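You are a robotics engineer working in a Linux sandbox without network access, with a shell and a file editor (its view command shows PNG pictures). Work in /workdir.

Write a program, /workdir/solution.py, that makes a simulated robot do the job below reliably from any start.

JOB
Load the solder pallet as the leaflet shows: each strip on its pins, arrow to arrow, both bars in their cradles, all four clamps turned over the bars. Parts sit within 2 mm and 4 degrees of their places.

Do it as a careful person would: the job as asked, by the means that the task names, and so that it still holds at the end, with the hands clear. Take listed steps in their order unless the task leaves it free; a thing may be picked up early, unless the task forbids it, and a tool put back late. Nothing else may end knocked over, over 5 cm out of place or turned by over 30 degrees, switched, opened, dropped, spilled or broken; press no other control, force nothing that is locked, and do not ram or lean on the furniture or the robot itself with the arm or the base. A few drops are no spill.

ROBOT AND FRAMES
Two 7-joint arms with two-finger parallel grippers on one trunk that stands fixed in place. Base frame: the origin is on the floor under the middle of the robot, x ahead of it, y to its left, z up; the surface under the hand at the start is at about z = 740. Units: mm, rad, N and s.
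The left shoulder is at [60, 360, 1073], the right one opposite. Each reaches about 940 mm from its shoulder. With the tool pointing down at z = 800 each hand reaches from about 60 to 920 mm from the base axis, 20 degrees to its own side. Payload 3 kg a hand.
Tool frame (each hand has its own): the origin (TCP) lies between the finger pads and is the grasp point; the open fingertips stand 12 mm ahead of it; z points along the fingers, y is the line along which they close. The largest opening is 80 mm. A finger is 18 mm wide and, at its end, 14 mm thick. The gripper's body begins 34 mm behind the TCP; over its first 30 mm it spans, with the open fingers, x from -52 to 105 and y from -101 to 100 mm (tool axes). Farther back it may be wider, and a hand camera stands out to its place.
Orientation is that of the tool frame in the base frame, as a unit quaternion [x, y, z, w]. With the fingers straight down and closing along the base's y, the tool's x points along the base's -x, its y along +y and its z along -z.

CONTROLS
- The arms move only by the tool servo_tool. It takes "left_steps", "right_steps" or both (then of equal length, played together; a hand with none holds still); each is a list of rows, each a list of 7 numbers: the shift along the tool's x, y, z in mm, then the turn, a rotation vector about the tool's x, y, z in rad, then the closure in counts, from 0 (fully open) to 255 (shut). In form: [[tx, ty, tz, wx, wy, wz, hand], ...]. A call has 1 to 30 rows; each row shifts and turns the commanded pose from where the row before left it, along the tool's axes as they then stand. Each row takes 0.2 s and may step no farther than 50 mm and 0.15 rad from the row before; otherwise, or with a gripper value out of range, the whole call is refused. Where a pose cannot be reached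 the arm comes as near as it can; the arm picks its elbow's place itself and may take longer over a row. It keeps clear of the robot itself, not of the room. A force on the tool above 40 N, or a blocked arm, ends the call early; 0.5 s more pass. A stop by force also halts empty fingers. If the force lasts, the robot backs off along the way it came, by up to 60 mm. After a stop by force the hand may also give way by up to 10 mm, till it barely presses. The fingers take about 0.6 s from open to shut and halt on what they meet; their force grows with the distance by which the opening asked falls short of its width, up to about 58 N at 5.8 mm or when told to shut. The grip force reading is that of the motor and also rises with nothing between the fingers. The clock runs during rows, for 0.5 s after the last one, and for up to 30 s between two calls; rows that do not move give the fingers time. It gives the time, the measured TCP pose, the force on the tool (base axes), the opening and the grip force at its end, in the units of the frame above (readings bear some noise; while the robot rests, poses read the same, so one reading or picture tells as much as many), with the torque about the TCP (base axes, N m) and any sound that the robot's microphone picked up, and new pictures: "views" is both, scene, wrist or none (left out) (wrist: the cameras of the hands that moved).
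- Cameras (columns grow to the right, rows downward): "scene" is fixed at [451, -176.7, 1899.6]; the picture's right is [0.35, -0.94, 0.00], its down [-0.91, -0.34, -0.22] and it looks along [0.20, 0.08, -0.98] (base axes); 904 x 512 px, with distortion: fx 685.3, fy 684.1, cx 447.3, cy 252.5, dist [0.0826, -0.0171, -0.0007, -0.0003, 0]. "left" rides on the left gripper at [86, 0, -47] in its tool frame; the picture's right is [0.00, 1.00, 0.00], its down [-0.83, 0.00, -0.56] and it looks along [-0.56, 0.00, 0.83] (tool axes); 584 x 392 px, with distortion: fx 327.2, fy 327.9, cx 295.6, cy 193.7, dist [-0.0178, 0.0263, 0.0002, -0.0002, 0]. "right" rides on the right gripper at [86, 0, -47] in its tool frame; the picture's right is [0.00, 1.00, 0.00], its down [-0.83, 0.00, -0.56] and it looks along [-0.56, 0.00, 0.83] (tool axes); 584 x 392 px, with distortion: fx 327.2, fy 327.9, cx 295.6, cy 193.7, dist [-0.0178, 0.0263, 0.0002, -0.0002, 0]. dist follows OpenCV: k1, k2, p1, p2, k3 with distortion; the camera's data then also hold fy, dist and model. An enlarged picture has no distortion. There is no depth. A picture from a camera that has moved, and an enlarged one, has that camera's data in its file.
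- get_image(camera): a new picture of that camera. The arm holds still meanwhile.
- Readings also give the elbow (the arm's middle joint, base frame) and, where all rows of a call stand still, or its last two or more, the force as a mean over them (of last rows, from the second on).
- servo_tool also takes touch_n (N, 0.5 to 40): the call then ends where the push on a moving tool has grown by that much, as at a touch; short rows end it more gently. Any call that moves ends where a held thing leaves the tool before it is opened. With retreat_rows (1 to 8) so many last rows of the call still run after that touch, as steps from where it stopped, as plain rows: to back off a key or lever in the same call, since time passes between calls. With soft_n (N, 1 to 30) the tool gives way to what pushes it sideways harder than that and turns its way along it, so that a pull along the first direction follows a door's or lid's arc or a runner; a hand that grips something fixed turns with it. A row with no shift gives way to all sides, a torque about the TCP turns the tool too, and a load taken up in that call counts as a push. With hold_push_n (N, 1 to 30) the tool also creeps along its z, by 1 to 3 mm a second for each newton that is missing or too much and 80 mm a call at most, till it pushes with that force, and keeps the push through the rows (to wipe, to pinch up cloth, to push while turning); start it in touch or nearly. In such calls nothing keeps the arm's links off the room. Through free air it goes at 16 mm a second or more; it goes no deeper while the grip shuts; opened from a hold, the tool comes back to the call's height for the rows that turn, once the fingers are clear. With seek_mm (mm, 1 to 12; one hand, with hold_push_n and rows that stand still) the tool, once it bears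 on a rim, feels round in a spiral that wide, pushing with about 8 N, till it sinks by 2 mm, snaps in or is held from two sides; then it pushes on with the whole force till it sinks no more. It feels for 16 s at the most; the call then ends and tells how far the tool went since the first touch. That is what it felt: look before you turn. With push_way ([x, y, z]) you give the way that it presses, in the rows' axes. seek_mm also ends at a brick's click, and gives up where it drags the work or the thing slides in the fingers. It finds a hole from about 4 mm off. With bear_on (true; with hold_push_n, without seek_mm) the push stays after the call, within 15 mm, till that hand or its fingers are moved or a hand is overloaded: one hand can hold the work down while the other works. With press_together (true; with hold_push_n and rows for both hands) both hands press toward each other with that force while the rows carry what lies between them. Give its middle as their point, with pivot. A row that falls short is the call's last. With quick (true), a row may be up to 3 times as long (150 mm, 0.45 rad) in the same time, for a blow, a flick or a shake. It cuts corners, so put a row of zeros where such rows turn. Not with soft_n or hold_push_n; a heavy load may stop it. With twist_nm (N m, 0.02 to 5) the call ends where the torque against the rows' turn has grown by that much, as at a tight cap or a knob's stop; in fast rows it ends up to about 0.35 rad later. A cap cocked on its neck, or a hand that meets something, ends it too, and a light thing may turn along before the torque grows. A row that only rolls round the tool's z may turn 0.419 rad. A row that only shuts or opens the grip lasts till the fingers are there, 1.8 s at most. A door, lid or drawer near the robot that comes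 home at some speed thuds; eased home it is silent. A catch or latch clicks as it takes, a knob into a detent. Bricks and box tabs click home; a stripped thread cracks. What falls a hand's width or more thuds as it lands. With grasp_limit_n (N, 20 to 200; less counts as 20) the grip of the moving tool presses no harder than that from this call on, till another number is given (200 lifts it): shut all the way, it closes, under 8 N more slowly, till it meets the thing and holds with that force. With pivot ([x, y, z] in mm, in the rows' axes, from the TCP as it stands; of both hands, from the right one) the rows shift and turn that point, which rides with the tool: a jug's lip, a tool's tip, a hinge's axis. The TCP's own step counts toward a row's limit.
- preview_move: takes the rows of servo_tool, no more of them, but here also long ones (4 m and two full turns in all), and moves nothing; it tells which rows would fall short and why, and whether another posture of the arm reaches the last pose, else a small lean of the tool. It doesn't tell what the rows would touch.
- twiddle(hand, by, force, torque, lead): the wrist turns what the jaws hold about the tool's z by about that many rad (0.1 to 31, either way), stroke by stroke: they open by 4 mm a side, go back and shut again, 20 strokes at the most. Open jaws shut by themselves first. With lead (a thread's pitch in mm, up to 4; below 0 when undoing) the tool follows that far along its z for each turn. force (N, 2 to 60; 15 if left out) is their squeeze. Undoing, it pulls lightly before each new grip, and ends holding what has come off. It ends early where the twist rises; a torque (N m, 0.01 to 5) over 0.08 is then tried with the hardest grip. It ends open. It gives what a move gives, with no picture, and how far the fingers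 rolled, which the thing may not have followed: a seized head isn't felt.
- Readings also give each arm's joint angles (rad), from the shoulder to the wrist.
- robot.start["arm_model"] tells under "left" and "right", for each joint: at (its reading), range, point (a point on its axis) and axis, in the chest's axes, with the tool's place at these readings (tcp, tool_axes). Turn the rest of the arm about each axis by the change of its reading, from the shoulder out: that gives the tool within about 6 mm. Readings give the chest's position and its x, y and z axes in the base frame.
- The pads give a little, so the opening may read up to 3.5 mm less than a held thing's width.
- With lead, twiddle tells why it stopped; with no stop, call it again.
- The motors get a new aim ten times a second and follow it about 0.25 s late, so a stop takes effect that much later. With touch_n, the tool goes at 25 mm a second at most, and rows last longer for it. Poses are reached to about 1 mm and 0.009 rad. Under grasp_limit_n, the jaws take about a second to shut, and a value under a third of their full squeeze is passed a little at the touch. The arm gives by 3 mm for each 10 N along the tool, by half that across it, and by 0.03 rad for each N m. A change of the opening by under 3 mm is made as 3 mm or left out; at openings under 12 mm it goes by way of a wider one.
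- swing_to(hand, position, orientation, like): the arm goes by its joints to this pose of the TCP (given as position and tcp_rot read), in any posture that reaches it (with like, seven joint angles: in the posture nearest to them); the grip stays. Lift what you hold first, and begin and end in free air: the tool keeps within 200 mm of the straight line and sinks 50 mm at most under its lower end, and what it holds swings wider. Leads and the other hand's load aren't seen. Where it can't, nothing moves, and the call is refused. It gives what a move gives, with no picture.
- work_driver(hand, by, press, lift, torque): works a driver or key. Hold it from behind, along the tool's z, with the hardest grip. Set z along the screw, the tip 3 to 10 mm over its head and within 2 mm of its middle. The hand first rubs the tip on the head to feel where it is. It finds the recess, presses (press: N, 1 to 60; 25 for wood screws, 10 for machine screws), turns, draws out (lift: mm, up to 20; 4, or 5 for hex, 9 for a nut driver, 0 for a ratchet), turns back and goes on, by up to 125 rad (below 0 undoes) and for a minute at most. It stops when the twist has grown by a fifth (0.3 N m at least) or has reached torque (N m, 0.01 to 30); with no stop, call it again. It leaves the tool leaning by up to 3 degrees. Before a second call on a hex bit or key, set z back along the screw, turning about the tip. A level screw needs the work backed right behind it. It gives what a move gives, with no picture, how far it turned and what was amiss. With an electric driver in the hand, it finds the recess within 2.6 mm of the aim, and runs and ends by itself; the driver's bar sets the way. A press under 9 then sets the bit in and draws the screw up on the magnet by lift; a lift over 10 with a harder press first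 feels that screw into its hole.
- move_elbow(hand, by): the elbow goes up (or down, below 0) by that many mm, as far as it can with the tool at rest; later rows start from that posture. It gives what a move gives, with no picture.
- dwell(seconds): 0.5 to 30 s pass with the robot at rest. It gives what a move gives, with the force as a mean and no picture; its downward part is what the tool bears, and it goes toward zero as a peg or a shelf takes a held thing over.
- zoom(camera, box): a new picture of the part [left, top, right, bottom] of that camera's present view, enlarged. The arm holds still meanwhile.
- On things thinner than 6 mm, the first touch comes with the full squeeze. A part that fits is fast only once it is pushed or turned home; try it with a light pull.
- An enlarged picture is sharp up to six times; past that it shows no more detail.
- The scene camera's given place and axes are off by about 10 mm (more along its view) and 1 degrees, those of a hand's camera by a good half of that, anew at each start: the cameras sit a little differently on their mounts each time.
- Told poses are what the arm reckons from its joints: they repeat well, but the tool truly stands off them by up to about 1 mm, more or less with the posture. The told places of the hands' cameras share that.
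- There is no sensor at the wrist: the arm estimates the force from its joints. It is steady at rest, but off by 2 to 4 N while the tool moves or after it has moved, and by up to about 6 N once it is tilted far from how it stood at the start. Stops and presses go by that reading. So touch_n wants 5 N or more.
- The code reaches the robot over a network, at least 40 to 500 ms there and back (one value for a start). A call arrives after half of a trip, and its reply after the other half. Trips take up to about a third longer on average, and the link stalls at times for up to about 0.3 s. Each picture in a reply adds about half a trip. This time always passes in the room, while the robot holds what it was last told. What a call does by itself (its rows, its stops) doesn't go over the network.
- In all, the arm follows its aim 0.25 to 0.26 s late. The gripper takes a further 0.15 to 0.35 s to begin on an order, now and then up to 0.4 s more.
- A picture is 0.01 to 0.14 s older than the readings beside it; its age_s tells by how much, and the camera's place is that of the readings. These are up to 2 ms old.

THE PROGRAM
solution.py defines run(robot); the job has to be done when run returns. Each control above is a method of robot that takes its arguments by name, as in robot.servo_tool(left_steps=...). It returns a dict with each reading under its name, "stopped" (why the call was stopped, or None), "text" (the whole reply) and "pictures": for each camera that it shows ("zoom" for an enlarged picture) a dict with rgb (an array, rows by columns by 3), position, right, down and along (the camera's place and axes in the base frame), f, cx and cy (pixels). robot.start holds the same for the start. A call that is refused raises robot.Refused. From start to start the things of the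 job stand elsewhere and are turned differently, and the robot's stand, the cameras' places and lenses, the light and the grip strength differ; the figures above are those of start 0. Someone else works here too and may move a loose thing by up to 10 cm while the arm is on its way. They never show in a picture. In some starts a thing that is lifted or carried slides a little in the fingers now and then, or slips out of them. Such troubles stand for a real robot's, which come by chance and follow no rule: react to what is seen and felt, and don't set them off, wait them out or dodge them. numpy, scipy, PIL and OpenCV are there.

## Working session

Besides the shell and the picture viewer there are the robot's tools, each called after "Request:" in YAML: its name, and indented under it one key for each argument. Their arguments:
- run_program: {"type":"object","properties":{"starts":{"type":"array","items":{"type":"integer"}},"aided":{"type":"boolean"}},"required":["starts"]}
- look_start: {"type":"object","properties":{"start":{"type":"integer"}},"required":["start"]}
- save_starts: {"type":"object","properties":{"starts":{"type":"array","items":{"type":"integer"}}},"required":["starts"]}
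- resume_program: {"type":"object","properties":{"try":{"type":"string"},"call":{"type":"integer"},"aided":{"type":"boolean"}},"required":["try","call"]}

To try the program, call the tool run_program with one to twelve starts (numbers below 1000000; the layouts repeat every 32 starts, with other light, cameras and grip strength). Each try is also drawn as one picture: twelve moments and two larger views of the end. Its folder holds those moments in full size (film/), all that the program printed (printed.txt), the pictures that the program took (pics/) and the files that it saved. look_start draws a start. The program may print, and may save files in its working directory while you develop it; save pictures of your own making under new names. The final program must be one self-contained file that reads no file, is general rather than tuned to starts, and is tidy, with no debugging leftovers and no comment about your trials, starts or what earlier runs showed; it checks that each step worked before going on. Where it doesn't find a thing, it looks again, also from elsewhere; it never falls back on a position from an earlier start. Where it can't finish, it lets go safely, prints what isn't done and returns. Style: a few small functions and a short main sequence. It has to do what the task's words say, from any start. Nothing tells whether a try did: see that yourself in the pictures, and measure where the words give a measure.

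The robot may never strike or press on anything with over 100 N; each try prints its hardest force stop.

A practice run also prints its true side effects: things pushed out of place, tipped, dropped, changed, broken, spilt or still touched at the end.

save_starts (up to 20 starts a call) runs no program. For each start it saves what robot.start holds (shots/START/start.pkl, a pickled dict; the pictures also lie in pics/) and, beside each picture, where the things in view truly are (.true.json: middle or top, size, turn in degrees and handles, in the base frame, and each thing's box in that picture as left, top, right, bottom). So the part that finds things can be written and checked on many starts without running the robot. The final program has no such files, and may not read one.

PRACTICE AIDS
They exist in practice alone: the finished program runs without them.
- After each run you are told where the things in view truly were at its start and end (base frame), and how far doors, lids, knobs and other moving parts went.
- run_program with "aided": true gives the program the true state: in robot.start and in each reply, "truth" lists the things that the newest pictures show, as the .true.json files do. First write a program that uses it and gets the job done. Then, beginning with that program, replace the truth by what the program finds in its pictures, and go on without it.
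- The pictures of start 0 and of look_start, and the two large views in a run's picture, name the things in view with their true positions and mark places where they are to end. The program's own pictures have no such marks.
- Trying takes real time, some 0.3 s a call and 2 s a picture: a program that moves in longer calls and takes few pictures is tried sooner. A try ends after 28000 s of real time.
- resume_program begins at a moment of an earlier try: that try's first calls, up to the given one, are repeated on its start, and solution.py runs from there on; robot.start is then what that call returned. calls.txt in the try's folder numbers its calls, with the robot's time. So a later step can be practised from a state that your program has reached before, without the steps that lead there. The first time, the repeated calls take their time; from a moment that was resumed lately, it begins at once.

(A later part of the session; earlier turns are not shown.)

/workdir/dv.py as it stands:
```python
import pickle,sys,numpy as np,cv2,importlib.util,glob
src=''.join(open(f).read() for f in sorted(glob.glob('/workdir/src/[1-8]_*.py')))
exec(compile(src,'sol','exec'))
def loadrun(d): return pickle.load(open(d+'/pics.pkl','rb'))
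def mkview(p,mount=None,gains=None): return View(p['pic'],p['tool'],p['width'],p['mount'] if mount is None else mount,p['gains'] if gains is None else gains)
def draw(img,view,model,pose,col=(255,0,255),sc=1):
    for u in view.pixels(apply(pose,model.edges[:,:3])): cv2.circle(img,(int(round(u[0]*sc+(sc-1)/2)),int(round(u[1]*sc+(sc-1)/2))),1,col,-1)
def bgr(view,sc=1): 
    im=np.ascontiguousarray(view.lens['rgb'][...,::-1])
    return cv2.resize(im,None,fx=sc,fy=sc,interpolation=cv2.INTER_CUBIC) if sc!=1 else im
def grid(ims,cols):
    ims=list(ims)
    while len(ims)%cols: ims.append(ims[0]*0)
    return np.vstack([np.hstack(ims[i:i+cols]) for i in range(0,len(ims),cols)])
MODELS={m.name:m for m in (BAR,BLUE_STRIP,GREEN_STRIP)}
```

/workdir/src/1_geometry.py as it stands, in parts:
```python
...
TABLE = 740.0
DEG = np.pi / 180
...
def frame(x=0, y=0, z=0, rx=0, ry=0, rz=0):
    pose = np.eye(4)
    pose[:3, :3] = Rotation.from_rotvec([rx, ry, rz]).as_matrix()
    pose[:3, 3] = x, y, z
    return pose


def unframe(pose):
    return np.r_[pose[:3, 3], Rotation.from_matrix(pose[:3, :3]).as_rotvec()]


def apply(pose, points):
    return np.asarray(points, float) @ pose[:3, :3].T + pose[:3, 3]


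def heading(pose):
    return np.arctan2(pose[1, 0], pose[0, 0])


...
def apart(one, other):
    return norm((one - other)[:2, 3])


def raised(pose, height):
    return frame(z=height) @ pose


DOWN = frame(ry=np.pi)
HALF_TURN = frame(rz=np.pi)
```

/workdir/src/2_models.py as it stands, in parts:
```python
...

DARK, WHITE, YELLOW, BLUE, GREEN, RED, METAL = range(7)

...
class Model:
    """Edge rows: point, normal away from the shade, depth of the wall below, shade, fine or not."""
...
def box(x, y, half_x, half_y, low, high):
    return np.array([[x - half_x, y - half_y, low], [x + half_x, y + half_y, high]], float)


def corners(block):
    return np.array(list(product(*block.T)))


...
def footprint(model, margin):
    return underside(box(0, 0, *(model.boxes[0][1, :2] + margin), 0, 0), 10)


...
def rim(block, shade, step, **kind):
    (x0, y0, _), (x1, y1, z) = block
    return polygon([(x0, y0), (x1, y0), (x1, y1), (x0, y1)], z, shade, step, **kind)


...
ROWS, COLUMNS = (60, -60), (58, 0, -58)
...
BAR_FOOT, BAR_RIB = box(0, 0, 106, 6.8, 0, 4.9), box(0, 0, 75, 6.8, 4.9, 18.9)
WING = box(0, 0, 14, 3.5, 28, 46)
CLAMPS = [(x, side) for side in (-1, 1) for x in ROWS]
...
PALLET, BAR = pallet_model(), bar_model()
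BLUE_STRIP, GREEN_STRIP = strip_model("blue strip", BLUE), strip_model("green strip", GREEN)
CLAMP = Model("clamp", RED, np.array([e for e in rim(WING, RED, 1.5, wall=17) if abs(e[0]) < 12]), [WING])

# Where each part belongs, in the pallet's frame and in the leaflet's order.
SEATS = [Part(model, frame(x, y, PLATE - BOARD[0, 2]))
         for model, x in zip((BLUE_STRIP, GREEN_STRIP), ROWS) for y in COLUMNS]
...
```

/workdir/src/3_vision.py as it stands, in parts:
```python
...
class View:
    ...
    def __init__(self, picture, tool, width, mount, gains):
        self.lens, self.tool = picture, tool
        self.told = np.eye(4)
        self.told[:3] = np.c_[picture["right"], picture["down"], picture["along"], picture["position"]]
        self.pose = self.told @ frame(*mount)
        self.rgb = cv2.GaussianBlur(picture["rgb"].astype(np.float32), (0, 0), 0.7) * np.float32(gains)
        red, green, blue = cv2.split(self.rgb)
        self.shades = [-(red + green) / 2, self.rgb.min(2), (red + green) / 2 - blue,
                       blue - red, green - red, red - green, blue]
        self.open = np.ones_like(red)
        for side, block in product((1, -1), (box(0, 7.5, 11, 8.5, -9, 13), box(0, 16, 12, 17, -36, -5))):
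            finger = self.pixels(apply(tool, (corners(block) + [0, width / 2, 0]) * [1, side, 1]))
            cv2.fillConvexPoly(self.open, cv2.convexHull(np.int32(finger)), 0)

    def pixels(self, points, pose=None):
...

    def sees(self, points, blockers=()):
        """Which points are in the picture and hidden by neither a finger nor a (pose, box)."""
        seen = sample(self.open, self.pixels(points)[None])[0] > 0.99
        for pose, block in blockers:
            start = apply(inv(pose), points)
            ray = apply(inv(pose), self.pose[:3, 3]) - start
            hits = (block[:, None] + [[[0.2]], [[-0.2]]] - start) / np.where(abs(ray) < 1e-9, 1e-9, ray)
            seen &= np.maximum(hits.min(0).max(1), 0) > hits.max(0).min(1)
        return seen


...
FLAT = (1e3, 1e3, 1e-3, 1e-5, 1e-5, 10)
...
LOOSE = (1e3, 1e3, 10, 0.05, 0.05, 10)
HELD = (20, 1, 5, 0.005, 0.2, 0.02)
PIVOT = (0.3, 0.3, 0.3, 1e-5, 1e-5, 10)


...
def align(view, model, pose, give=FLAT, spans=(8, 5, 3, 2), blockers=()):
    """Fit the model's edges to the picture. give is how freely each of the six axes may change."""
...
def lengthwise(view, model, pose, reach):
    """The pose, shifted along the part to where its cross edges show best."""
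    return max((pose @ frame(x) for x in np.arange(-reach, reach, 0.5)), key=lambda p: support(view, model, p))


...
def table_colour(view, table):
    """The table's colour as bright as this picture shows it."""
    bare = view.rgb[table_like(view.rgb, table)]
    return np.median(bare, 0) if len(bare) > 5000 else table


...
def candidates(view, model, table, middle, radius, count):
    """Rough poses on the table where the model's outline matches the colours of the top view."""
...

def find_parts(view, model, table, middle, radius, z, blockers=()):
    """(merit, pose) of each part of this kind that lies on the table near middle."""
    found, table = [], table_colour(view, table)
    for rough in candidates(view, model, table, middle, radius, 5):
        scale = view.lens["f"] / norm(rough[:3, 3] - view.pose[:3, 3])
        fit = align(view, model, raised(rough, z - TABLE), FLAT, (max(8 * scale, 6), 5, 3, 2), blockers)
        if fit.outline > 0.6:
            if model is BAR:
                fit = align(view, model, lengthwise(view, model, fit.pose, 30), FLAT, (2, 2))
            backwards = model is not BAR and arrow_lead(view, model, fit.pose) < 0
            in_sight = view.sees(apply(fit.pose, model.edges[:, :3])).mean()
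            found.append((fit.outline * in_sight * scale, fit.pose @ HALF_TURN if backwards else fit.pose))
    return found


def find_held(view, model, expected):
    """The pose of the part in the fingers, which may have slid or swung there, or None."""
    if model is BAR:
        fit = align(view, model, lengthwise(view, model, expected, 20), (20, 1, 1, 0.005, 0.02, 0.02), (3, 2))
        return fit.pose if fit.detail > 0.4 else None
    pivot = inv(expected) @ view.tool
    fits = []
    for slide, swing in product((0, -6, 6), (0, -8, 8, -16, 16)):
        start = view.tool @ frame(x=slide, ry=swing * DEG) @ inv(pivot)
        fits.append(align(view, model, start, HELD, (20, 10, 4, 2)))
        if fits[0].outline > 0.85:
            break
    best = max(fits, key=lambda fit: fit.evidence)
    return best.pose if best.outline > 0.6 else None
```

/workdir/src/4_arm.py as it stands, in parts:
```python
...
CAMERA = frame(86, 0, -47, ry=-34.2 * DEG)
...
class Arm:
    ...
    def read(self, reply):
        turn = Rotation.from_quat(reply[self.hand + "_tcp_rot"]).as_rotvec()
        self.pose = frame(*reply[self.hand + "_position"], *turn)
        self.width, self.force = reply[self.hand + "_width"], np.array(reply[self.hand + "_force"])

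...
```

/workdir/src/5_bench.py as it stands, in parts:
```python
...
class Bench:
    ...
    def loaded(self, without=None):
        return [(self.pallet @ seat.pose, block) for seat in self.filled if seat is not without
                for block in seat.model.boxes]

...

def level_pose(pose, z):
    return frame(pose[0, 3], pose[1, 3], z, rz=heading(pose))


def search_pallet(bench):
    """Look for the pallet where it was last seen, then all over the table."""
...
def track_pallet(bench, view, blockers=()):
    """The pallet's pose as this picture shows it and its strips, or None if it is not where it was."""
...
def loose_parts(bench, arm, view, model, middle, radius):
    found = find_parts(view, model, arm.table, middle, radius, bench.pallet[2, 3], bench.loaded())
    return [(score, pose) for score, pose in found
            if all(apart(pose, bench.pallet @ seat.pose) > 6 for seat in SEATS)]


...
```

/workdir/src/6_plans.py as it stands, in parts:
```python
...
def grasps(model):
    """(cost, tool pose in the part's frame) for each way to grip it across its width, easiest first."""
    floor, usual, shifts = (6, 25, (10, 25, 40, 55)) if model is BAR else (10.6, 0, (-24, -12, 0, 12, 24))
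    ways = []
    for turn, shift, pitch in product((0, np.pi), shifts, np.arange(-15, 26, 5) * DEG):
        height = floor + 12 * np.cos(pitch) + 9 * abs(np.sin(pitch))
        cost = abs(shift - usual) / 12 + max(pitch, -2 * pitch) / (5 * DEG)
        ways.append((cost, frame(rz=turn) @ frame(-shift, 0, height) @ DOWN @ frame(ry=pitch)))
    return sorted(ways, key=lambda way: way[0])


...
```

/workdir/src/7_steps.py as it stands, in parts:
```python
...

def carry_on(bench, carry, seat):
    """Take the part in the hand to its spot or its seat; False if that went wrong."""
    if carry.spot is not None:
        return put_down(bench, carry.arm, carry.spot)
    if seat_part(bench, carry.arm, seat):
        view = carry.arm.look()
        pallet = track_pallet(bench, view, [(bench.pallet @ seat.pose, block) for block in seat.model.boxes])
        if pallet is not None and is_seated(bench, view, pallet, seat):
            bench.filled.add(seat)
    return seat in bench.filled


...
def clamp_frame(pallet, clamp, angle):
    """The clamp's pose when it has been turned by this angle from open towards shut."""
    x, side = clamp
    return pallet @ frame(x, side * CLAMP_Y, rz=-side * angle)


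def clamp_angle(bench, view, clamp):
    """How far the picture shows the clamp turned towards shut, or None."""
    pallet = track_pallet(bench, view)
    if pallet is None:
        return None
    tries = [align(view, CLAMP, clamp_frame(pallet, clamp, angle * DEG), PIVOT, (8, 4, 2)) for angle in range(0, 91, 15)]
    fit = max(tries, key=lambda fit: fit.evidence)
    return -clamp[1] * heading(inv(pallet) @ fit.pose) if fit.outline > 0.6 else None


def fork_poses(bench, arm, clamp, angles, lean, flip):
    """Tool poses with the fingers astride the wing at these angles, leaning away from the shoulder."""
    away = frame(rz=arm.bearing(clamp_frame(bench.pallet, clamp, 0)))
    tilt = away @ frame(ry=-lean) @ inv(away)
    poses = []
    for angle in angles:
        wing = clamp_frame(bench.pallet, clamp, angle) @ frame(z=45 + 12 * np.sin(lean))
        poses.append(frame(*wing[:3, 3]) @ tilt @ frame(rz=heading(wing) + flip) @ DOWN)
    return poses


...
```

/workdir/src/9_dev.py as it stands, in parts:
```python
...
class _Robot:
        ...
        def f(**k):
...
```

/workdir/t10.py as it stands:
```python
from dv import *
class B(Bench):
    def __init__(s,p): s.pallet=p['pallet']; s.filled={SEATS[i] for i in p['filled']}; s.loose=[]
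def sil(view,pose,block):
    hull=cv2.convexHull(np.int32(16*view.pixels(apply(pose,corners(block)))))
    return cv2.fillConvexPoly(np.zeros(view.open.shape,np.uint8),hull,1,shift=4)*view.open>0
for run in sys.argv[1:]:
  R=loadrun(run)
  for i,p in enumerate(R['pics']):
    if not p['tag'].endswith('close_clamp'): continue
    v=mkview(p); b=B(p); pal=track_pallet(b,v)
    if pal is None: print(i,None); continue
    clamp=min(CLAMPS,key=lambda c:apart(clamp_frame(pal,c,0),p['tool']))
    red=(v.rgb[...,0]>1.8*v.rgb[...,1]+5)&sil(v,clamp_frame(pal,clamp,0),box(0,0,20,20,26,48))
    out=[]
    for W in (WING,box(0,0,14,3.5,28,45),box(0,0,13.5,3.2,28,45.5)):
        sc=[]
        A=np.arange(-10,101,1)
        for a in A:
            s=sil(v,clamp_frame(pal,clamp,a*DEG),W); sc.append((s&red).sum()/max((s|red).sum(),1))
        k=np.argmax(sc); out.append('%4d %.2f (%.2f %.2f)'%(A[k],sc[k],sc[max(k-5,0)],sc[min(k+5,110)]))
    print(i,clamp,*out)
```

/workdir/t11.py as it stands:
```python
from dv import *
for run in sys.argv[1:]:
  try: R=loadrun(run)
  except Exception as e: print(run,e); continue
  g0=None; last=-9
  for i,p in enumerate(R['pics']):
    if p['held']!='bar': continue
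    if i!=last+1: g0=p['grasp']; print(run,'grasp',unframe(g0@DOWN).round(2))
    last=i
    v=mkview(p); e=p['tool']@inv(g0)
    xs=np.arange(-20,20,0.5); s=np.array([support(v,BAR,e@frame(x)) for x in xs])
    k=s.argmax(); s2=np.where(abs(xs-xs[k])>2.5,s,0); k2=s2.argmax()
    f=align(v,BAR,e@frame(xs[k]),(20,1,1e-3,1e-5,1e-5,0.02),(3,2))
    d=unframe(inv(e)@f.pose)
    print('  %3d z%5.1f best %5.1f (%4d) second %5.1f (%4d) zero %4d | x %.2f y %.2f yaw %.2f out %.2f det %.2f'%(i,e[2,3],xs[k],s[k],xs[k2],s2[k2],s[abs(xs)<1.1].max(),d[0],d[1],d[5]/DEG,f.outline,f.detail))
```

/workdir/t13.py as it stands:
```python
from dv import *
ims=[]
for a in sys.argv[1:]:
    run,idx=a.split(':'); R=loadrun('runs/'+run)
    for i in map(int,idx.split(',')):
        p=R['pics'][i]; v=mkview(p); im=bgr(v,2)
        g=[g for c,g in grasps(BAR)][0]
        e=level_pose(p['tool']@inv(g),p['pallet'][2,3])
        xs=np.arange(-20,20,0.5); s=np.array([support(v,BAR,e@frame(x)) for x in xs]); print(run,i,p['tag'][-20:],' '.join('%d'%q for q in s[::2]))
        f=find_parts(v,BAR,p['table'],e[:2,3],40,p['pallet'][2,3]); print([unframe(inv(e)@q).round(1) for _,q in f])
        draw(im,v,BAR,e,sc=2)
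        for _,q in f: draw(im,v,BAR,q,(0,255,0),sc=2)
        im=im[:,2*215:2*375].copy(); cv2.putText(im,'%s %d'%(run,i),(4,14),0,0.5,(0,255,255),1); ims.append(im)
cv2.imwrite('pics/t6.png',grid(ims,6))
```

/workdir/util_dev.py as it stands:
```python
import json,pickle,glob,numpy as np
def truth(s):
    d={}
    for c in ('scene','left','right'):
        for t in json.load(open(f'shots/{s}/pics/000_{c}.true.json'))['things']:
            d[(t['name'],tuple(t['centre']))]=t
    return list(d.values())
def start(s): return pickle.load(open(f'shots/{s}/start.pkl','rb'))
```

View /workdir/pics/t6.png

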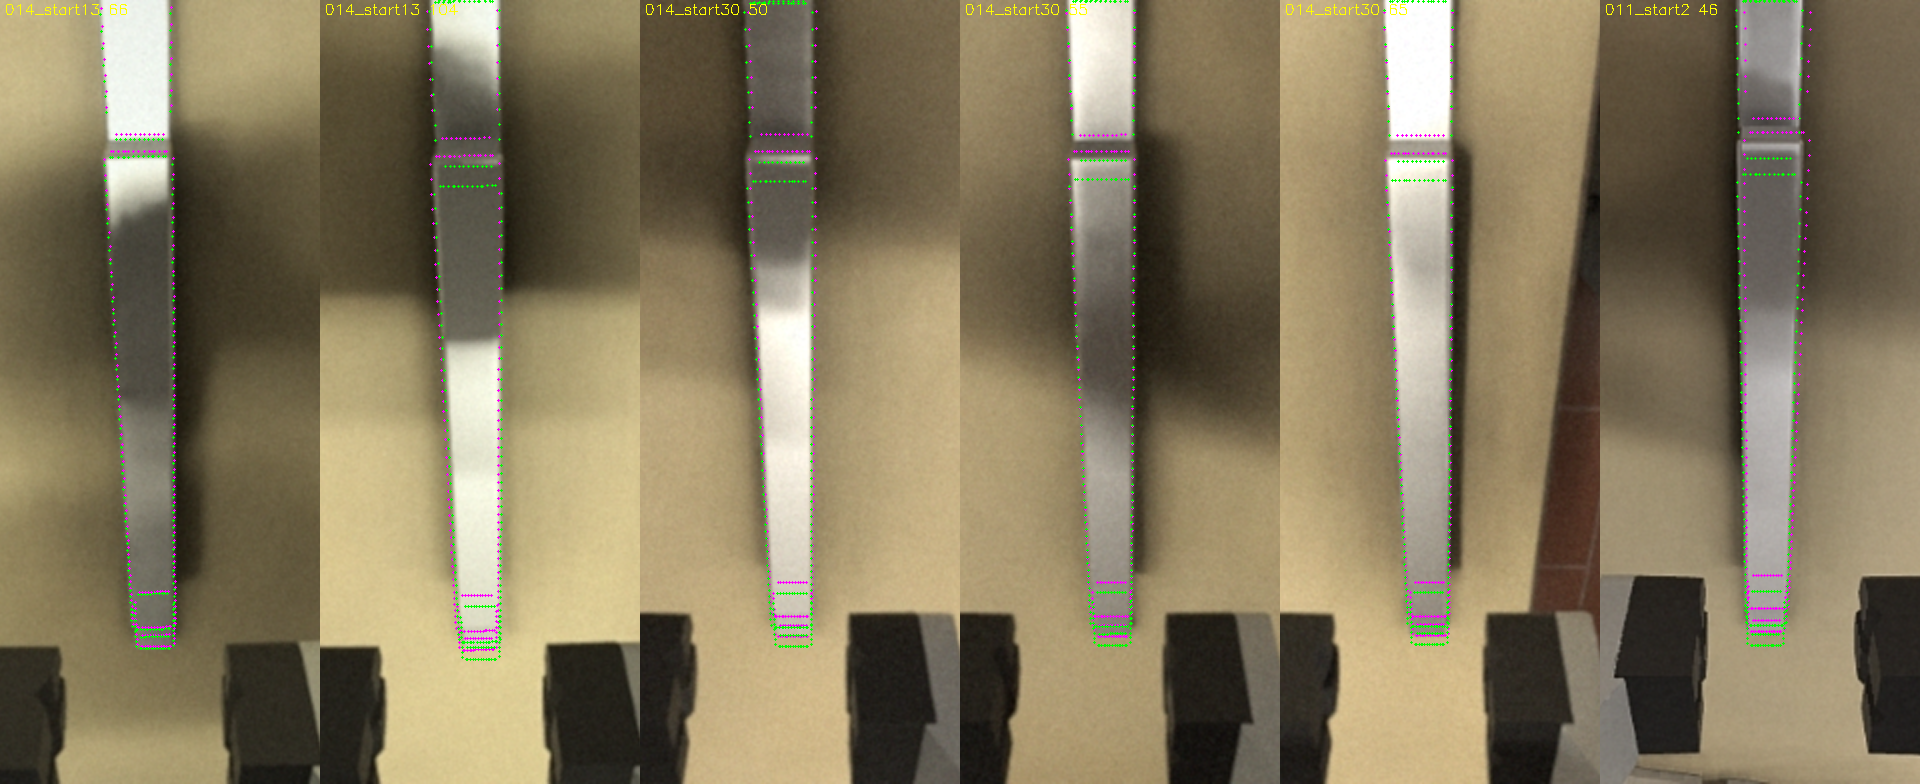

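```bash
cd /workdir && python3 - <<'EOF'
import re
p='src/3_vision.py'; s=open(p).read()
s=s.replace("        self.open = np.ones_like(red)\n","        self.open = np.pad(np.ones_like(red[2:-2, 2:-2]), 2)\n")
open(p,'w').write(s)
EOF
python3 t13.py 014_start13:66,104 014_start30:50,55,65 011_start2:46; python3 t11.py runs/01[0-4]*
```

```text
014_start13 66 load/pick/spot_again 89 83 90 86 77 80 93 103 104 112 108 97 97 97 102 99 123 251 337 296 466 738 478 225 291 431 306 224 297 381 496 532 505 438 390 343 283 269 209 182
[array([ 1. , -0.3, -0. , -0. ,  0. , -0. ])]
014_start13 104 load/pick/spot_again 232 291 278 295 250 267 286 258 204 196 160 148 137 124 153 178 247 397 380 334 378 250 272 186 193 181 251 251 278 284 264 262 307 337 391 271 264 268 212 201
[array([-3.1,  0.7,  0. ,  0. , -0. ,  0. ])]
014_start30 50 load/pick/spot_again 106 100 109 116 143 179 203 171 132 124 107 99 116 121 144 174 196 315 375 398 435 445 373 357 324 260 344 319 261 262 333 293 251 216 173 161 155 164 159 166
[array([ 0.6, -0.5, -0. ,  0. ,  0. ,  0. ])]
014_start30 55 load/pick/spot_again 109 110 115 128 132 142 159 171 162 168 153 135 149 149 162 176 204 299 391 273 319 521 368 233 265 349 243 303 250 177 163 182 163 179 175 195 195 189 202 192
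[array([ 1.3, -0. , -0. , -0. ,  0. , -0. ])]
014_start30 65 load/pick/spot_again 81 74 79 80 82 79 86 89 92 83 78 75 89 94 110 112 185 319 278 200 415 635 345 227 289 374 229 255 239 208 212 244 219 189 178 161 157 147 131 146
[array([ 0.9, -0.2, -0. , -0. ,  0. , -0. ])]
011_start2 46 load/pick/spot_again 85 77 79 96 103 124 153 139 142 134 182 182 188 170 130 127 158 204 335 507 417 468 591 294 364 390 222 335 223 137 189 288 339 266 201 152 124 108 103 99
[array([ 1.6, -1. , -0. ,  0. ,  0. ,  0. ])]
runs/010_start2 grasp [ 6.424e+01 -2.500e-01  1.925e+01 -2.700e-01 -1.000e-02 -3.130e+00]
   44 z800.4 best  -5.0 ( 611) second   0.5 ( 398) zero  398 | x -4.96 y 0.23 yaw -0.15 out 0.65 det 0.76
   45 z804.2 best  -4.5 ( 488) second   6.5 ( 396) zero  305 | x -4.61 y -0.02 yaw -0.27 out 0.61 det 0.67
   46 z802.1 best  -5.0 ( 568) second   6.5 ( 424) zero  286 | x -4.84 y 0.24 yaw -0.19 out 0.53 det 0.76
   47 z804.2 best  -4.0 ( 528) second   7.5 ( 433) zero  322 | x -3.77 y -0.34 yaw -0.08 out 0.52 det 0.71
   48 z803.5 best  -3.0 ( 614) second   1.0 ( 476) zero  476 | x -2.86 y -0.13 yaw 0.29 out 0.91 det 0.55
runs/011_start2 grasp [-2.471e+01 -2.200e-01  1.781e+01 -0.000e+00 -1.000e-02  0.000e+00]
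   47 z798.4 best  -7.0 ( 356) second -12.5 ( 204) zero  197 | x -7.17 y -0.62 yaw 0.13 out 0.60 det 1.00
   48 z798.4 best  -7.0 ( 378) second  -0.5 ( 193) zero  193 | x -7.12 y -0.50 yaw 0.02 out 0.71 det 0.95
   49 z759.6 best  -7.0 ( 311) second  -1.5 ( 253) zero  161 | x -6.87 y -0.72 yaw 0.08 out 0.72 det 1.00
runs/011_start2 grasp [ 2.493e+01 -3.600e-01  1.831e+01  1.000e-02 -0.000e+00 -3.140e+00]
   52 z798.6 best  -0.5 (1007) second -12.0 ( 351) zero 1007 | x -0.56 y -0.38 yaw 0.20 out 1.00 det 0.89
   53 z798.4 best  -0.5 ( 795) second -11.5 ( 307) zero  795 | x -0.34 y -0.31 yaw 0.12 out 0.93 det 0.77
   54 z759.3 best  -0.5 ( 774) second -10.5 ( 358) zero  774 | x -0.32 y -0.42 yaw 0.02 out 0.98 det 0.75
   55 z797.5 best   0.0 ( 839) second -11.5 ( 356) zero  839 | x -0.17 y -0.30 yaw 0.00 out 0.98 det 0.86
runs/011_start2 grasp [24.95  0.16 17.25  0.04 -0.   -3.14]
   57 z798.6 best   0.0 ( 929) second -10.0 ( 337) zero  929 | x -0.09 y -0.17 yaw -0.03 out 0.95 det 0.77
runs/011_start2 grasp [25.02  0.32 17.1   0.04 -0.   -3.14]
   59 z798.3 best   0.0 ( 877) second -11.0 ( 340) zero  877 | x 0.08 y 0.09 yaw 0.09 out 1.00 det 0.75
runs/011_start2 grasp [24.92  0.16 17.04  0.04 -0.   -3.14]
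   61 z763.9 best  -0.5 ( 713) second -11.0 ( 355) zero  713 | x -0.36 y -0.21 yaw 0.06 out 0.90 det 0.80
runs/011_start2 grasp [24.55 -0.27 18.21 -0.    0.   -3.14]
   67 z799.0 best   4.0 ( 511) second  -6.0 ( 344) zero  141 | x 4.08 y -0.06 yaw -0.08 out 0.95 det 1.00
   68 z758.9 best   4.0 ( 540) second  -5.0 ( 311) zero  131 | x 4.00 y -0.29 yaw -0.06 out 1.00 det 1.00
runs/014_start13 grasp [-25.07   0.59  18.19  -0.     0.     0.  ]
   67 z798.2 best  -1.0 ( 332) second  11.5 ( 295) zero  332 | x -1.04 y 0.45 yaw -0.32 out 0.65 det 0.86
   68 z799.4 best  -1.5 ( 387) second  10.0 ( 280) zero  276 | x -1.47 y -0.10 yaw 0.08 out 0.20 det 1.00
   69 z759.9 best  -1.5 ( 375) second  10.0 ( 299) zero  159 | x -1.72 y -0.01 yaw 0.26 out 0.09 det 1.00
runs/014_start13 grasp [ 2.480e+01  2.500e-01  1.839e+01 -0.000e+00  1.000e-02  3.140e+00]
   72 z797.5 best   0.5 ( 786) second   8.5 ( 426) zero  786 | x 0.52 y 0.13 yaw 0.28 out 0.86 det 0.84
   73 z759.1 best   0.5 ( 755) second   8.0 ( 421) zero  755 | x 0.49 y 0.13 yaw 0.17 out 1.00 det 0.75
   74 z797.0 best   0.0 ( 771) second   7.0 ( 366) zero  771 | x 0.17 y 0.27 yaw 0.26 out 0.90 det 0.93
   75 z759.5 best   0.5 ( 752) second   8.0 ( 393) zero  752 | x 0.48 y 0.37 yaw 0.23 out 0.88 det 0.80
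   76 z797.3 best   0.0 ( 769) second   7.5 ( 390) zero  769 | x 0.09 y 0.37 yaw 0.17 out 0.95 det 0.95
   77 z797.1 best   0.0 ( 783) second   6.5 ( 417) zero  783 | x 0.26 y 0.50 yaw -0.13 out 0.69 det 0.86
   78 z796.5 best  -0.5 ( 675) second   8.0 ( 431) zero  675 | x -0.60 y 0.42 yaw -0.01 out 0.79 det 0.59
   79 z762.2 best  -1.0 ( 560) second -14.5 ( 347) zero  560 | x -1.23 y 0.51 yaw -0.02 out 0.88 det 0.73
runs/014_start13 grasp [-2.524e+01  3.500e-01  1.829e+01  1.000e-02 -1.000e-02  0.000e+00]
   88 z797.9 best   0.5 ( 691) second  12.0 ( 327) zero  691 | x 0.36 y 0.05 yaw -0.58 out 0.57 det 0.66
   89 z758.8 best   0.5 ( 726) second  11.5 ( 294) zero  726 | x 0.52 y -0.21 yaw -0.66 out 0.50 det 0.82
   90 z797.5 best   0.5 ( 696) second  11.5 ( 302) zero  696 | x 0.60 y 0.16 yaw -0.37 out 0.62 det 0.86
   91 z796.7 best   0.5 ( 515) second  12.0 ( 313) zero  515 | x 0.33 y -0.11 yaw -0.60 out 0.40 det 0.29
   92 z757.5 best   0.5 ( 419) second   9.5 ( 324) zero  419 | x 0.55 y -0.41 yaw -0.71 out 0.38 det 0.41
   93 z795.9 best   0.5 ( 485) second  10.5 ( 311) zero  485 | x 0.53 y -0.32 yaw -0.60 out 0.38 det 0.43
   94 z757.9 best   0.5 ( 432) second   9.0 ( 334) zero  432 | x 0.53 y -0.26 yaw -0.57 out 0.38 det 0.34
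   95 z796.5 best   0.5 ( 418) second  10.5 ( 341) zero  418 | x 0.40 y -0.32 yaw -0.65 out 0.55 det 0.36
   96 z763.0 best   0.5 ( 503) second  10.0 ( 360) zero  503 | x 0.54 y 0.31 yaw 0.11 out 0.42 det 0.41
runs/014_start13 grasp [-2.508e+01  4.200e-01  1.819e+01 -1.000e-02 -0.000e+00 -0.000e+00]
  105 z798.2 best  -6.0 ( 387) second   5.0 ( 339) zero  113 | x -6.28 y -0.29 yaw -0.57 out 0.68 det 1.00
  106 z798.4 best  -6.0 ( 415) second   5.0 ( 300) zero  109 | x -6.32 y -0.34 yaw -0.38 out 0.46 det 0.86
  107 z799.0 best  -6.0 ( 423) second   4.0 ( 329) zero   94 | x -5.95 y -0.53 yaw -0.49 out 0.49 det 1.00
  108 z798.1 best  -6.0 ( 439) second   4.0 ( 347) zero  114 | x -6.00 y -0.41 yaw -0.66 out 0.65 det 1.00
  109 z798.9 best  -6.0 ( 421) second   5.0 ( 323) zero  110 | x -6.20 y -0.07 yaw -0.57 out 0.62 det 1.00
  110 z758.9 best  -6.5 ( 430) second   5.0 ( 296) zero  108 | x -6.69 y -0.32 yaw -0.67 out 0.65 det 1.00
runs/014_start30 grasp [-2.473e+01  1.700e-01  1.794e+01 -0.000e+00 -1.000e-02  0.000e+00]
   51 z800.2 best  -6.5 ( 331) second   3.5 ( 260) zero  140 | x -6.40 y -0.16 yaw -0.24 out 0.92 det 0.95
   52 z799.5 best  -6.0 ( 349) second   3.5 ( 298) zero  129 | x -6.13 y -0.18 yaw -0.32 out 0.89 det 0.95
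   53 z760.4 best  -6.5 ( 301) second   3.5 ( 274) zero  121 | x -6.35 y -0.03 yaw -0.13 out 0.92 det 0.95
runs/014_start30 grasp [-24.74  -0.31  18.34  -0.    -0.     0.  ]
   56 z797.0 best   7.0 ( 338) second  -4.0 ( 308) zero  103 | x 6.93 y -0.13 yaw 0.08 out 0.66 det 0.27
   57 z763.4 best   6.5 ( 340) second  -4.0 ( 312) zero   86 | x 6.47 y -0.16 yaw -0.04 out 0.58 det 0.27
runs/014_start30 grasp [-2.476e+01 -5.100e-01  1.774e+01  0.000e+00  1.000e-02  0.000e+00]
   66 z798.5 best  -5.0 ( 362) second   4.5 ( 342) zero  129 | x -4.80 y -0.31 yaw -0.31 out 1.00 det 1.00
   67 z759.3 best  -5.0 ( 440) second   4.0 ( 341) zero  130 | x -5.24 y -0.15 yaw -0.21 out 1.00 det 1.00
```

```bash
cd /workdir && python3 - <<'EOF'
from dv import *
for c,g in grasps(BAR):
    if g[0,0]<0:
        cam=g@CAMERA; l=apply(inv(cam),[-106,0,4.9]); print(round(g[0,3]),round(np.degrees(unframe(inv(DOWN)@g)[4])),'margin %.1f'%(np.degrees(np.arctan2(l[1]*0-l[0],l[2]))),l.round(0))
EOF
cat t_plan.py
```

```text
-25 0 margin -29.4 [30.  0. 53.]
-25 5 margin -28.7 [33.  0. 60.]
-10 0 margin -43.6 [42.  0. 44.]
-40 0 margin -15.8 [17.  0. 61.]
-25 -5 margin -29.8 [27.  0. 47.]
-25 10 margin -27.6 [35.  0. 67.]
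-10 5 margin -41.1 [46.  0. 52.]
-40 5 margin -16.3 [20.  0. 67.]
-55 0 margin -4.0 [ 5.  0. 69.]
-25 15 margin -26.2 [37.  0. 75.]
-10 -5 margin -45.9 [38.  0. 37.]
-10 10 margin -38.6 [49.  0. 61.]
-40 -5 margin -15.1 [15.  0. 56.]
-40 10 margin -16.3 [21.  0. 73.]
-55 5 margin -5.0 [ 7.  0. 74.]
-25 -10 margin -29.7 [23.  0. 41.]
-25 20 margin -24.6 [38.  0. 82.]
-10 15 margin -36.1 [51.  0. 70.]
-40 15 margin -15.8 [23.  0. 80.]
-55 -5 margin -3.1 [ 4.  0. 66.]
-55 10 margin -5.6 [ 8.  0. 80.]
-25 25 margin -22.8 [38.  0. 90.]
-10 -10 margin -48.1 [34.  0. 31.]
-10 20 margin -33.5 [52.  0. 79.]
-40 -10 margin -13.8 [13.  0. 52.]
-40 20 margin -15.0 [23.  0. 86.]
-55 15 margin -5.7 [ 8.  0. 85.]
-25 -15 margin -28.7 [20.  0. 36.]
-10 25 margin -31.0 [53.  0. 87.]
-40 25 margin -14.0 [23.  0. 92.]
-55 -10 margin -1.8 [ 2.  0. 62.]
-55 20 margin -5.4 [ 9.  0. 90.]
-10 -15 margin -50.3 [29.  0. 24.]
-40 -15 margin -11.7 [10.  0. 47.]
-55 25 margin -4.9 [ 8.  0. 95.]
-55 -15 margin 0.0 [-0.  0. 58.]
from dv import *
from util_dev import truth,start
import time
class R:
    def __init__(s,st): s.start=st
def mkbench(s):
    b=Bench(R(start(s))); T=truth(s)
    c=[t for t in T if 'pallet' in t['name']][0]['centre']; b.pallet=frame(c[0],c[1],TABLE)
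    for t in T:
        n=t['name']
        if 'strip' in n: b.loose.append(Part(BLUE_STRIP if 'blue' in n else GREEN_STRIP,frame(*t['centre'][:2],TABLE,rz=(t['yaw']+90)*DEG)))
        if 'bar' in n: b.loose.append(Part(BAR,frame(*t['centre'][:2],TABLE,rz=t['yaw']*DEG)))
    L=[t for t in T if t['name']=='leaflet']
    L=frame(*L[0]['centre'][:2],0,rz=(L[0]['yaw']+90)*DEG) if L else frame(c[0]+147+97,c[1]+20,0)
    loc=apply(inv(L),CELLS)
    b.backdrop=TABLE+np.where(abs(loc[...,1])<220,np.clip((loc[...,0]+96.5)*2,0,280),0)
    b.bare=(b.backdrop==TABLE)&(CELLS[...,0]>c[0]-235)&(CELLS[...,1]>c[1]-590)&(CELLS[...,1]<c[1]+590)&(b.heights(margin=4)==TABLE)
    return b
def desc(g):
    return 'f%d s%d p%d'%(g[0,0]>0,g[0,3]*(1 if g[0,0]>0 else -1),round(np.degrees(np.arcsin(-g[2,0]))))
if __name__=='__main__':
  for s in (map(int,sys.argv[1:]) if sys.argv[1:] else range(32)):
    b=mkbench(s); out=[]; t0=time.time()
    for seat in SEATS:
        if not any(p.model is seat.model for p in b.loose): out.append('missing'); continue
        for k in range(5):
            j=plan(b,seat)
            if j is None: out.append('FAIL '+seat.model.name+str([p.pose[:2,3] for p in b.loose if p.model is seat.model])); break
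            if isinstance(j,Drag):
                out.append('DRAG%s %s(%d,%d)'%(j.arm.hand[0],j.part.model.name[:3],*j.shift[:2,3])); j.part.pose=j.shift@j.part.pose
            elif j.spot is not None:
                out.append('stage%s[%s]'%(j.arm.hand[0],desc(j.grasp) if j.cost else '')); j.part.pose=j.spot
            else:
                out.append(j.arm.hand[0]+('[%s]'%desc(j.grasp) if j.cost else '')); b.loose.remove(j.part); b.filled.add(seat); break
    print(s,'%.1fs'%(time.time()-t0),*out)
```

```bash
cd /workdir && python3 - <<'EOF'
p='src/6_plans.py'; s=open(p).read()
s=s.replace("(6, 25, (10, 25, 40, 55))","(6, 36, (36, 46, 56))")
open(p,'w').write(s)
p='src/3_vision.py'; s=open(p).read()
s=s.replace("PIVOT = (0.3, 0.3, 0.3, 1e-5, 1e-5, 10)\n","")
s=s.replace("lengthwise(view, model, expected, 20), (20, 1, 1, 0.005, 0.02, 0.02), (3, 2))","lengthwise(view, model, expected, 20), FLAT, (3, 2))")
s=s.replace('''    def sees(self''','''    def silhouette(self, pose, block):
        hull = cv2.convexHull(np.int32(16 * self.pixels(apply(pose, corners(block)))))
        return cv2.fillConvexPoly(np.zeros_like(self.open), hull, 1, shift=4) * self.open > 0

    def sees(self''')
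s=s.replace("blue - red, green - red, red - green, blue]","blue - red, green - red, blue]")
open(p,'w').write(s)
p='src/2_models.py'; s=open(p).read()
s=s.replace("DARK, WHITE, YELLOW, BLUE, GREEN, RED, METAL = range(7)","DARK, WHITE, YELLOW, BLUE, GREEN, METAL = range(6)")
s=s.replace('CLAMP = Model("clamp", RED, np.array([e for e in rim(WING, RED, 1.5, wall=17) if abs(e[0]) < 12]), [WING])\n','')
s=s.replace("WING = box(0, 0, 14, 3.5, 28, 46)","WING = box(0, 0, 13.5, 3.2, 28, 45.5)")
open(p,'w').write(s)
p='src/7_steps.py'; s=open(p).read()
a=s.index("    tries = [align(view, CLAMP"); b=s.index("def fork_poses")
s=s[:a]+'''    around = view.silhouette(clamp_frame(pallet, clamp, 0), box(0, 0, 20, 20, 26, 48))
    red = around & (view.rgb[..., 0] > 1.8 * view.rgb[..., 1] + 5)
    angles = np.arange(-6, 97) * DEG
    wings = (view.silhouette(clamp_frame(pallet, clamp, angle), WING) for angle in angles)
    overlaps = [(wing & red).sum() / max((wing | red).sum(), 100) for wing in wings]
    return angles[np.argmax(overlaps)] if max(overlaps) > 0.55 else None


'''+s[b:]
open(p,'w').write(s)
EOF
python3 t_plan.py
```

```text
0 0.1s r r stagel[f0 s-24 p-10] r r l r r l
1 0.1s r r r[f0 s-12 p0] r l r[f1 s0 p-10] r r
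2 0.1s r r r r r r r l
3 0.1s r[f1 s-24 p-10] r[f1 s-12 p-5] stagel[] r[f0 s12 p0] l r l[f0 s24 p0] r[f0 s46 p10] l
4 0.1s r[f1 s0 p-10] r[f1 s-12 p0] stagel[f0 s-24 p-20] r l r r r l
5 0.1s r r stagel[f0 s24 p0] r r r l[f1 s0 p-5] r r
6 0.2s r[f0 s12 p0] r stagel[] r r l[f1 s-24 p-10] DRAGl gre(-95,102) stagel[] r r r
7 0.1s r r stagel[f0 s-24 p0] r r r r r l
8 0.1s r r stagel[f1 s-24 p-15] r l r[f0 s-24 p-10] stagel[f0 s-12 p0] r r r
9 0.1s r r r r r r[f1 s12 p0] r r
10 0.0s r r r r r missing r l
11 0.1s r r r[f0 s24 p0] r l DRAGr gre(-49,2) r r l
12 0.1s r r stagel[f1 s24 p10] r r r r r l[f1 s56 p0]
13 0.1s r r r l r l r l
14 0.1s r r r r r stagel[] r r r
15 0.1s r[f1 s-12 p0] r stagel[f1 s24 p5] r l l r[f1 s-24 p-5] r l
16 0.1s r r r r r l r r
17 0.2s r stagel[] r DRAGr blu(-78,13) r[f0 s24 p0] r r r[f0 s-24 p-25] r l[f1 s56 p0]
18 0.1s r r r r r r[f0 s0 p-15] r r
19 0.1s r r r r r r r r
20 0.1s l r r r r l r DRAGl bar(-29,40) l[f1 s56 p0]
21 0.1s l r r r r l r l
22 0.1s l r r l r l r r
23 0.1s r r r l r r r l
24 0.1s r r[f1 s-24 p-15] DRAGr blu(-47,15) r r r r r l
25 0.1s r stagel[] r[f0 s-12 p0] missing r r r r l
26 0.1s r[f1 s-12 p0] r stagel[f1 s24 p0] r r r l l[f1 s56 p10] missing
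27 0.2s r r DRAGl blu(-45,20) r[f0 s-24 p-5] r l[f0 s12 p0] DRAGr gre(-79,1) r r l
28 0.1s r r r[f1 s12 p0] r r r r r
29 0.1s r r DRAGl blu(-45,20) r[f0 s24 p15] r r r r l
30 0.1s r r r r r r r r
31 0.1s r r r l r l[f1 s0 p-5] r r
```

```bash
cd /workdir && python3 - <<'EOF'
def sub(p,*pairs):
    s=open(p).read()
    for a,b in pairs:
        assert s.count(a)==1,(p,a,s.count(a))
        s=s.replace(a,b)
    open(p,'w').write(s)
sub('src/3_vision.py',
("lengthwise(view, model, expected, 20), FLAT, (3, 2))","lengthwise(view, model, expected, 20), SLID, (3, 2))"),
("HELD = (20, 1, 5, 0.005, 0.2, 0.02)\n","SLID = (20, 1, 1e-3, 1e-5, 1e-5, 0.02)\nSWUNG = (20, 1, 5, 0.005, 0.2, 0.02)\n"),
("start, HELD, (20","start, SWUNG, (20"),
('''def find_parts(view, model, table, middle, radius, z, blockers=()):
    """(merit, pose) of each part of this kind that lies on the table near middle."""
    found, table = [], table_colour(view, table)
    for rough in candidates(view, model, table, middle, radius, 5):
        scale = view.lens["f"] / norm(rough[:3, 3] - view.pose[:3, 3])
        fit = align(view, model, raised(rough, z - TABLE), FLAT, (max(8 * scale, 6), 5, 3, 2), blockers)
''','''def on_pallet(pallet, model, pose):
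    points = apply(inv(pallet) @ pose, footprint(model, -3))
    return (abs(points[:, :2]) < PALLET.boxes[0][1, :2]).all(1).any()


def fit_stray(view, model, rough, spans):
    """Fit a part that may lie at any height and tilt on the pallet."""
    ray = view.pose[:3, 3] - apply(rough, [0, 0, 10])
    starts = [frame(*ray / ray[2] * height) @ rough @ frame(rx=roll * DEG)
              for height in ((15, 30) if model is BAR else (6, 18)) for roll in (0, -20, 20)]
    return max((align(view, model, start, ASKEW, spans) for start in starts), key=lambda fit: fit.evidence)


def find_parts(view, model, table, middle, radius, pallet):
    """(merit, pose) of each part of this kind that lies near middle."""
    found, table = [], table_colour(view, table)
    for rough in candidates(view, model, table, middle, radius, 5):
        scale = view.lens["f"] / norm(rough[:3, 3] - view.pose[:3, 3])
        rough, spans = level_pose(rough, pallet[2, 3]), (max(8 * scale, 6), 5, 3, 2)
        if on_pallet(pallet, model, rough):
            fit = fit_stray(view, model, rough, spans)
        else:
            fit = align(view, model, rough, FLAT, spans)
'''),
("SLID = (","ASKEW = (1e3, 1e3, 10, 0.2, 0.2, 10)\nSLID = ("),
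)
sub('src/1_geometry.py',('''DOWN = frame''','''def level_pose(pose, z):
    return frame(pose[0, 3], pose[1, 3], z, rz=heading(pose))


DOWN = frame'''))
sub('src/5_bench.py',
('''def level_pose(pose, z):
    return frame(pose[0, 3], pose[1, 3], z, rz=heading(pose))


''',''),
('''    found = find_parts(view, model, arm.table, middle, radius, bench.pallet[2, 3], bench.loaded())
    return [(score, pose) for score, pose in found
            if all(apart(pose, bench.pallet @ seat.pose) > 6 for seat in SEATS)]
''','''    return [(score, pose) for score, pose in find_parts(view, model, arm.table, middle, radius, bench.pallet)
            if not any(seat.model is model and apart(pose, bench.pallet @ seat.pose) < 10 for seat in bench.filled)]
'''),
)
EOF
sed -n '/^def check_seats/,/^def calibrate/p;/^def survey/,/^def map_backdrop/p' src/5_bench.py | head -5
```

```text
def check_seats(bench):
    """Look at each row of the pallet and note which seats are filled."""
    search_pallet(bench)
    for row in ROWS:
        place = bench.pallet @ frame(row)
```

```bash
cd /workdir && cat > t14.py <<'EOF'
from dv import *
from t10 import B
for run in sys.argv[1:]:
  R=loadrun(run); out={}
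  for i,p in enumerate(R['pics']):
    k='seats' if 'check_seats/look_at' in p['tag'] else 'post' if p['tag'].endswith('carry_on') else None
    if not k: continue
    v=mkview(p); b=B(p); pal=track_pallet(b,v)
    if pal is None: print(i,None); continue
    if k=='post': seats=[min(SEATS,key=lambda s:(s in b.filled,SEATS.index(s)))]
    else:
        c=v.pose; t=c[:3,3]+c[:3,2]*190/-c[2,2]; row=min(ROWS,key=lambda r:abs(apply(inv(pal),t)[0]-r)); seats=[s for s in b.filled if s.pose[0,3]==row]
    for s in seats:
        goal=pal@s.pose; f=align(v,s.model,goal,FLAT if s.model is BAR else ASKEW,(4,3,2),b.loaded(without=s))
        pts=corners(s.model.boxes[0]); m=apply(f.pose,pts)-apply(goal,pts)
        out.setdefault((k,s.model is BAR),[]).append((norm(m[:,:2],axis=1).max(),m[:,2].min(),m[:,2].max(),f.outline,f.detail))
  for k,a in out.items():
    a=np.array(a); print(run,k,len(a),'xy %.2f z %.2f..%.2f (mean top %.2f) outline %.2f detail %.2f'%(a[:,0].max(),a[:,1].min(),a[:,2].max(),a[:,2].mean(),a[:,3].min(),a[:,4].min()))
EOF
sed -i 's/^for run in sys.argv\[1:\]:$/for run in sys.argv[1:] if __name__=="__main__" else ():/' t10.py; python3 t14.py runs/014_* runs/012* runs/013*
```

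```text
runs/014_start13 ('post', False) 6 xy 0.59 z -0.78..0.20 (mean top -0.23) outline 1.00 detail 0.96
runs/014_start13 ('post', True) 2 xy 1.04 z -0.00..0.00 (mean top 0.00) outline 0.80 detail 0.75
runs/014_start13 ('seats', False) 12 xy 0.47 z -0.73..0.92 (mean top 0.28) outline 1.00 detail 0.95
runs/014_start13 ('seats', True) 2 xy 0.71 z 0.00..0.00 (mean top 0.00) outline 0.90 detail 0.80
runs/014_start30 ('post', False) 6 xy 0.55 z -0.44..0.21 (mean top -0.07) outline 1.00 detail 0.94
runs/014_start30 ('post', True) 2 xy 0.80 z 0.00..0.00 (mean top 0.00) outline 0.78 detail 0.61
runs/014_start30 ('seats', False) 6 xy 0.66 z -0.12..1.98 (mean top 1.30) outline 1.00 detail 0.98
runs/014_start30 ('seats', True) 1 xy 0.50 z -0.00..0.00 (mean top 0.00) outline 0.95 detail 0.95
runs/013_start13 ('post', False) 5 xy 0.59 z -0.76..0.07 (mean top -0.16) outline 1.00 detail 0.96
runs/013_start13 ('seats', False) 55 xy 0.55 z -0.81..1.20 (mean top 0.24) outline 1.00 detail 1.00
```

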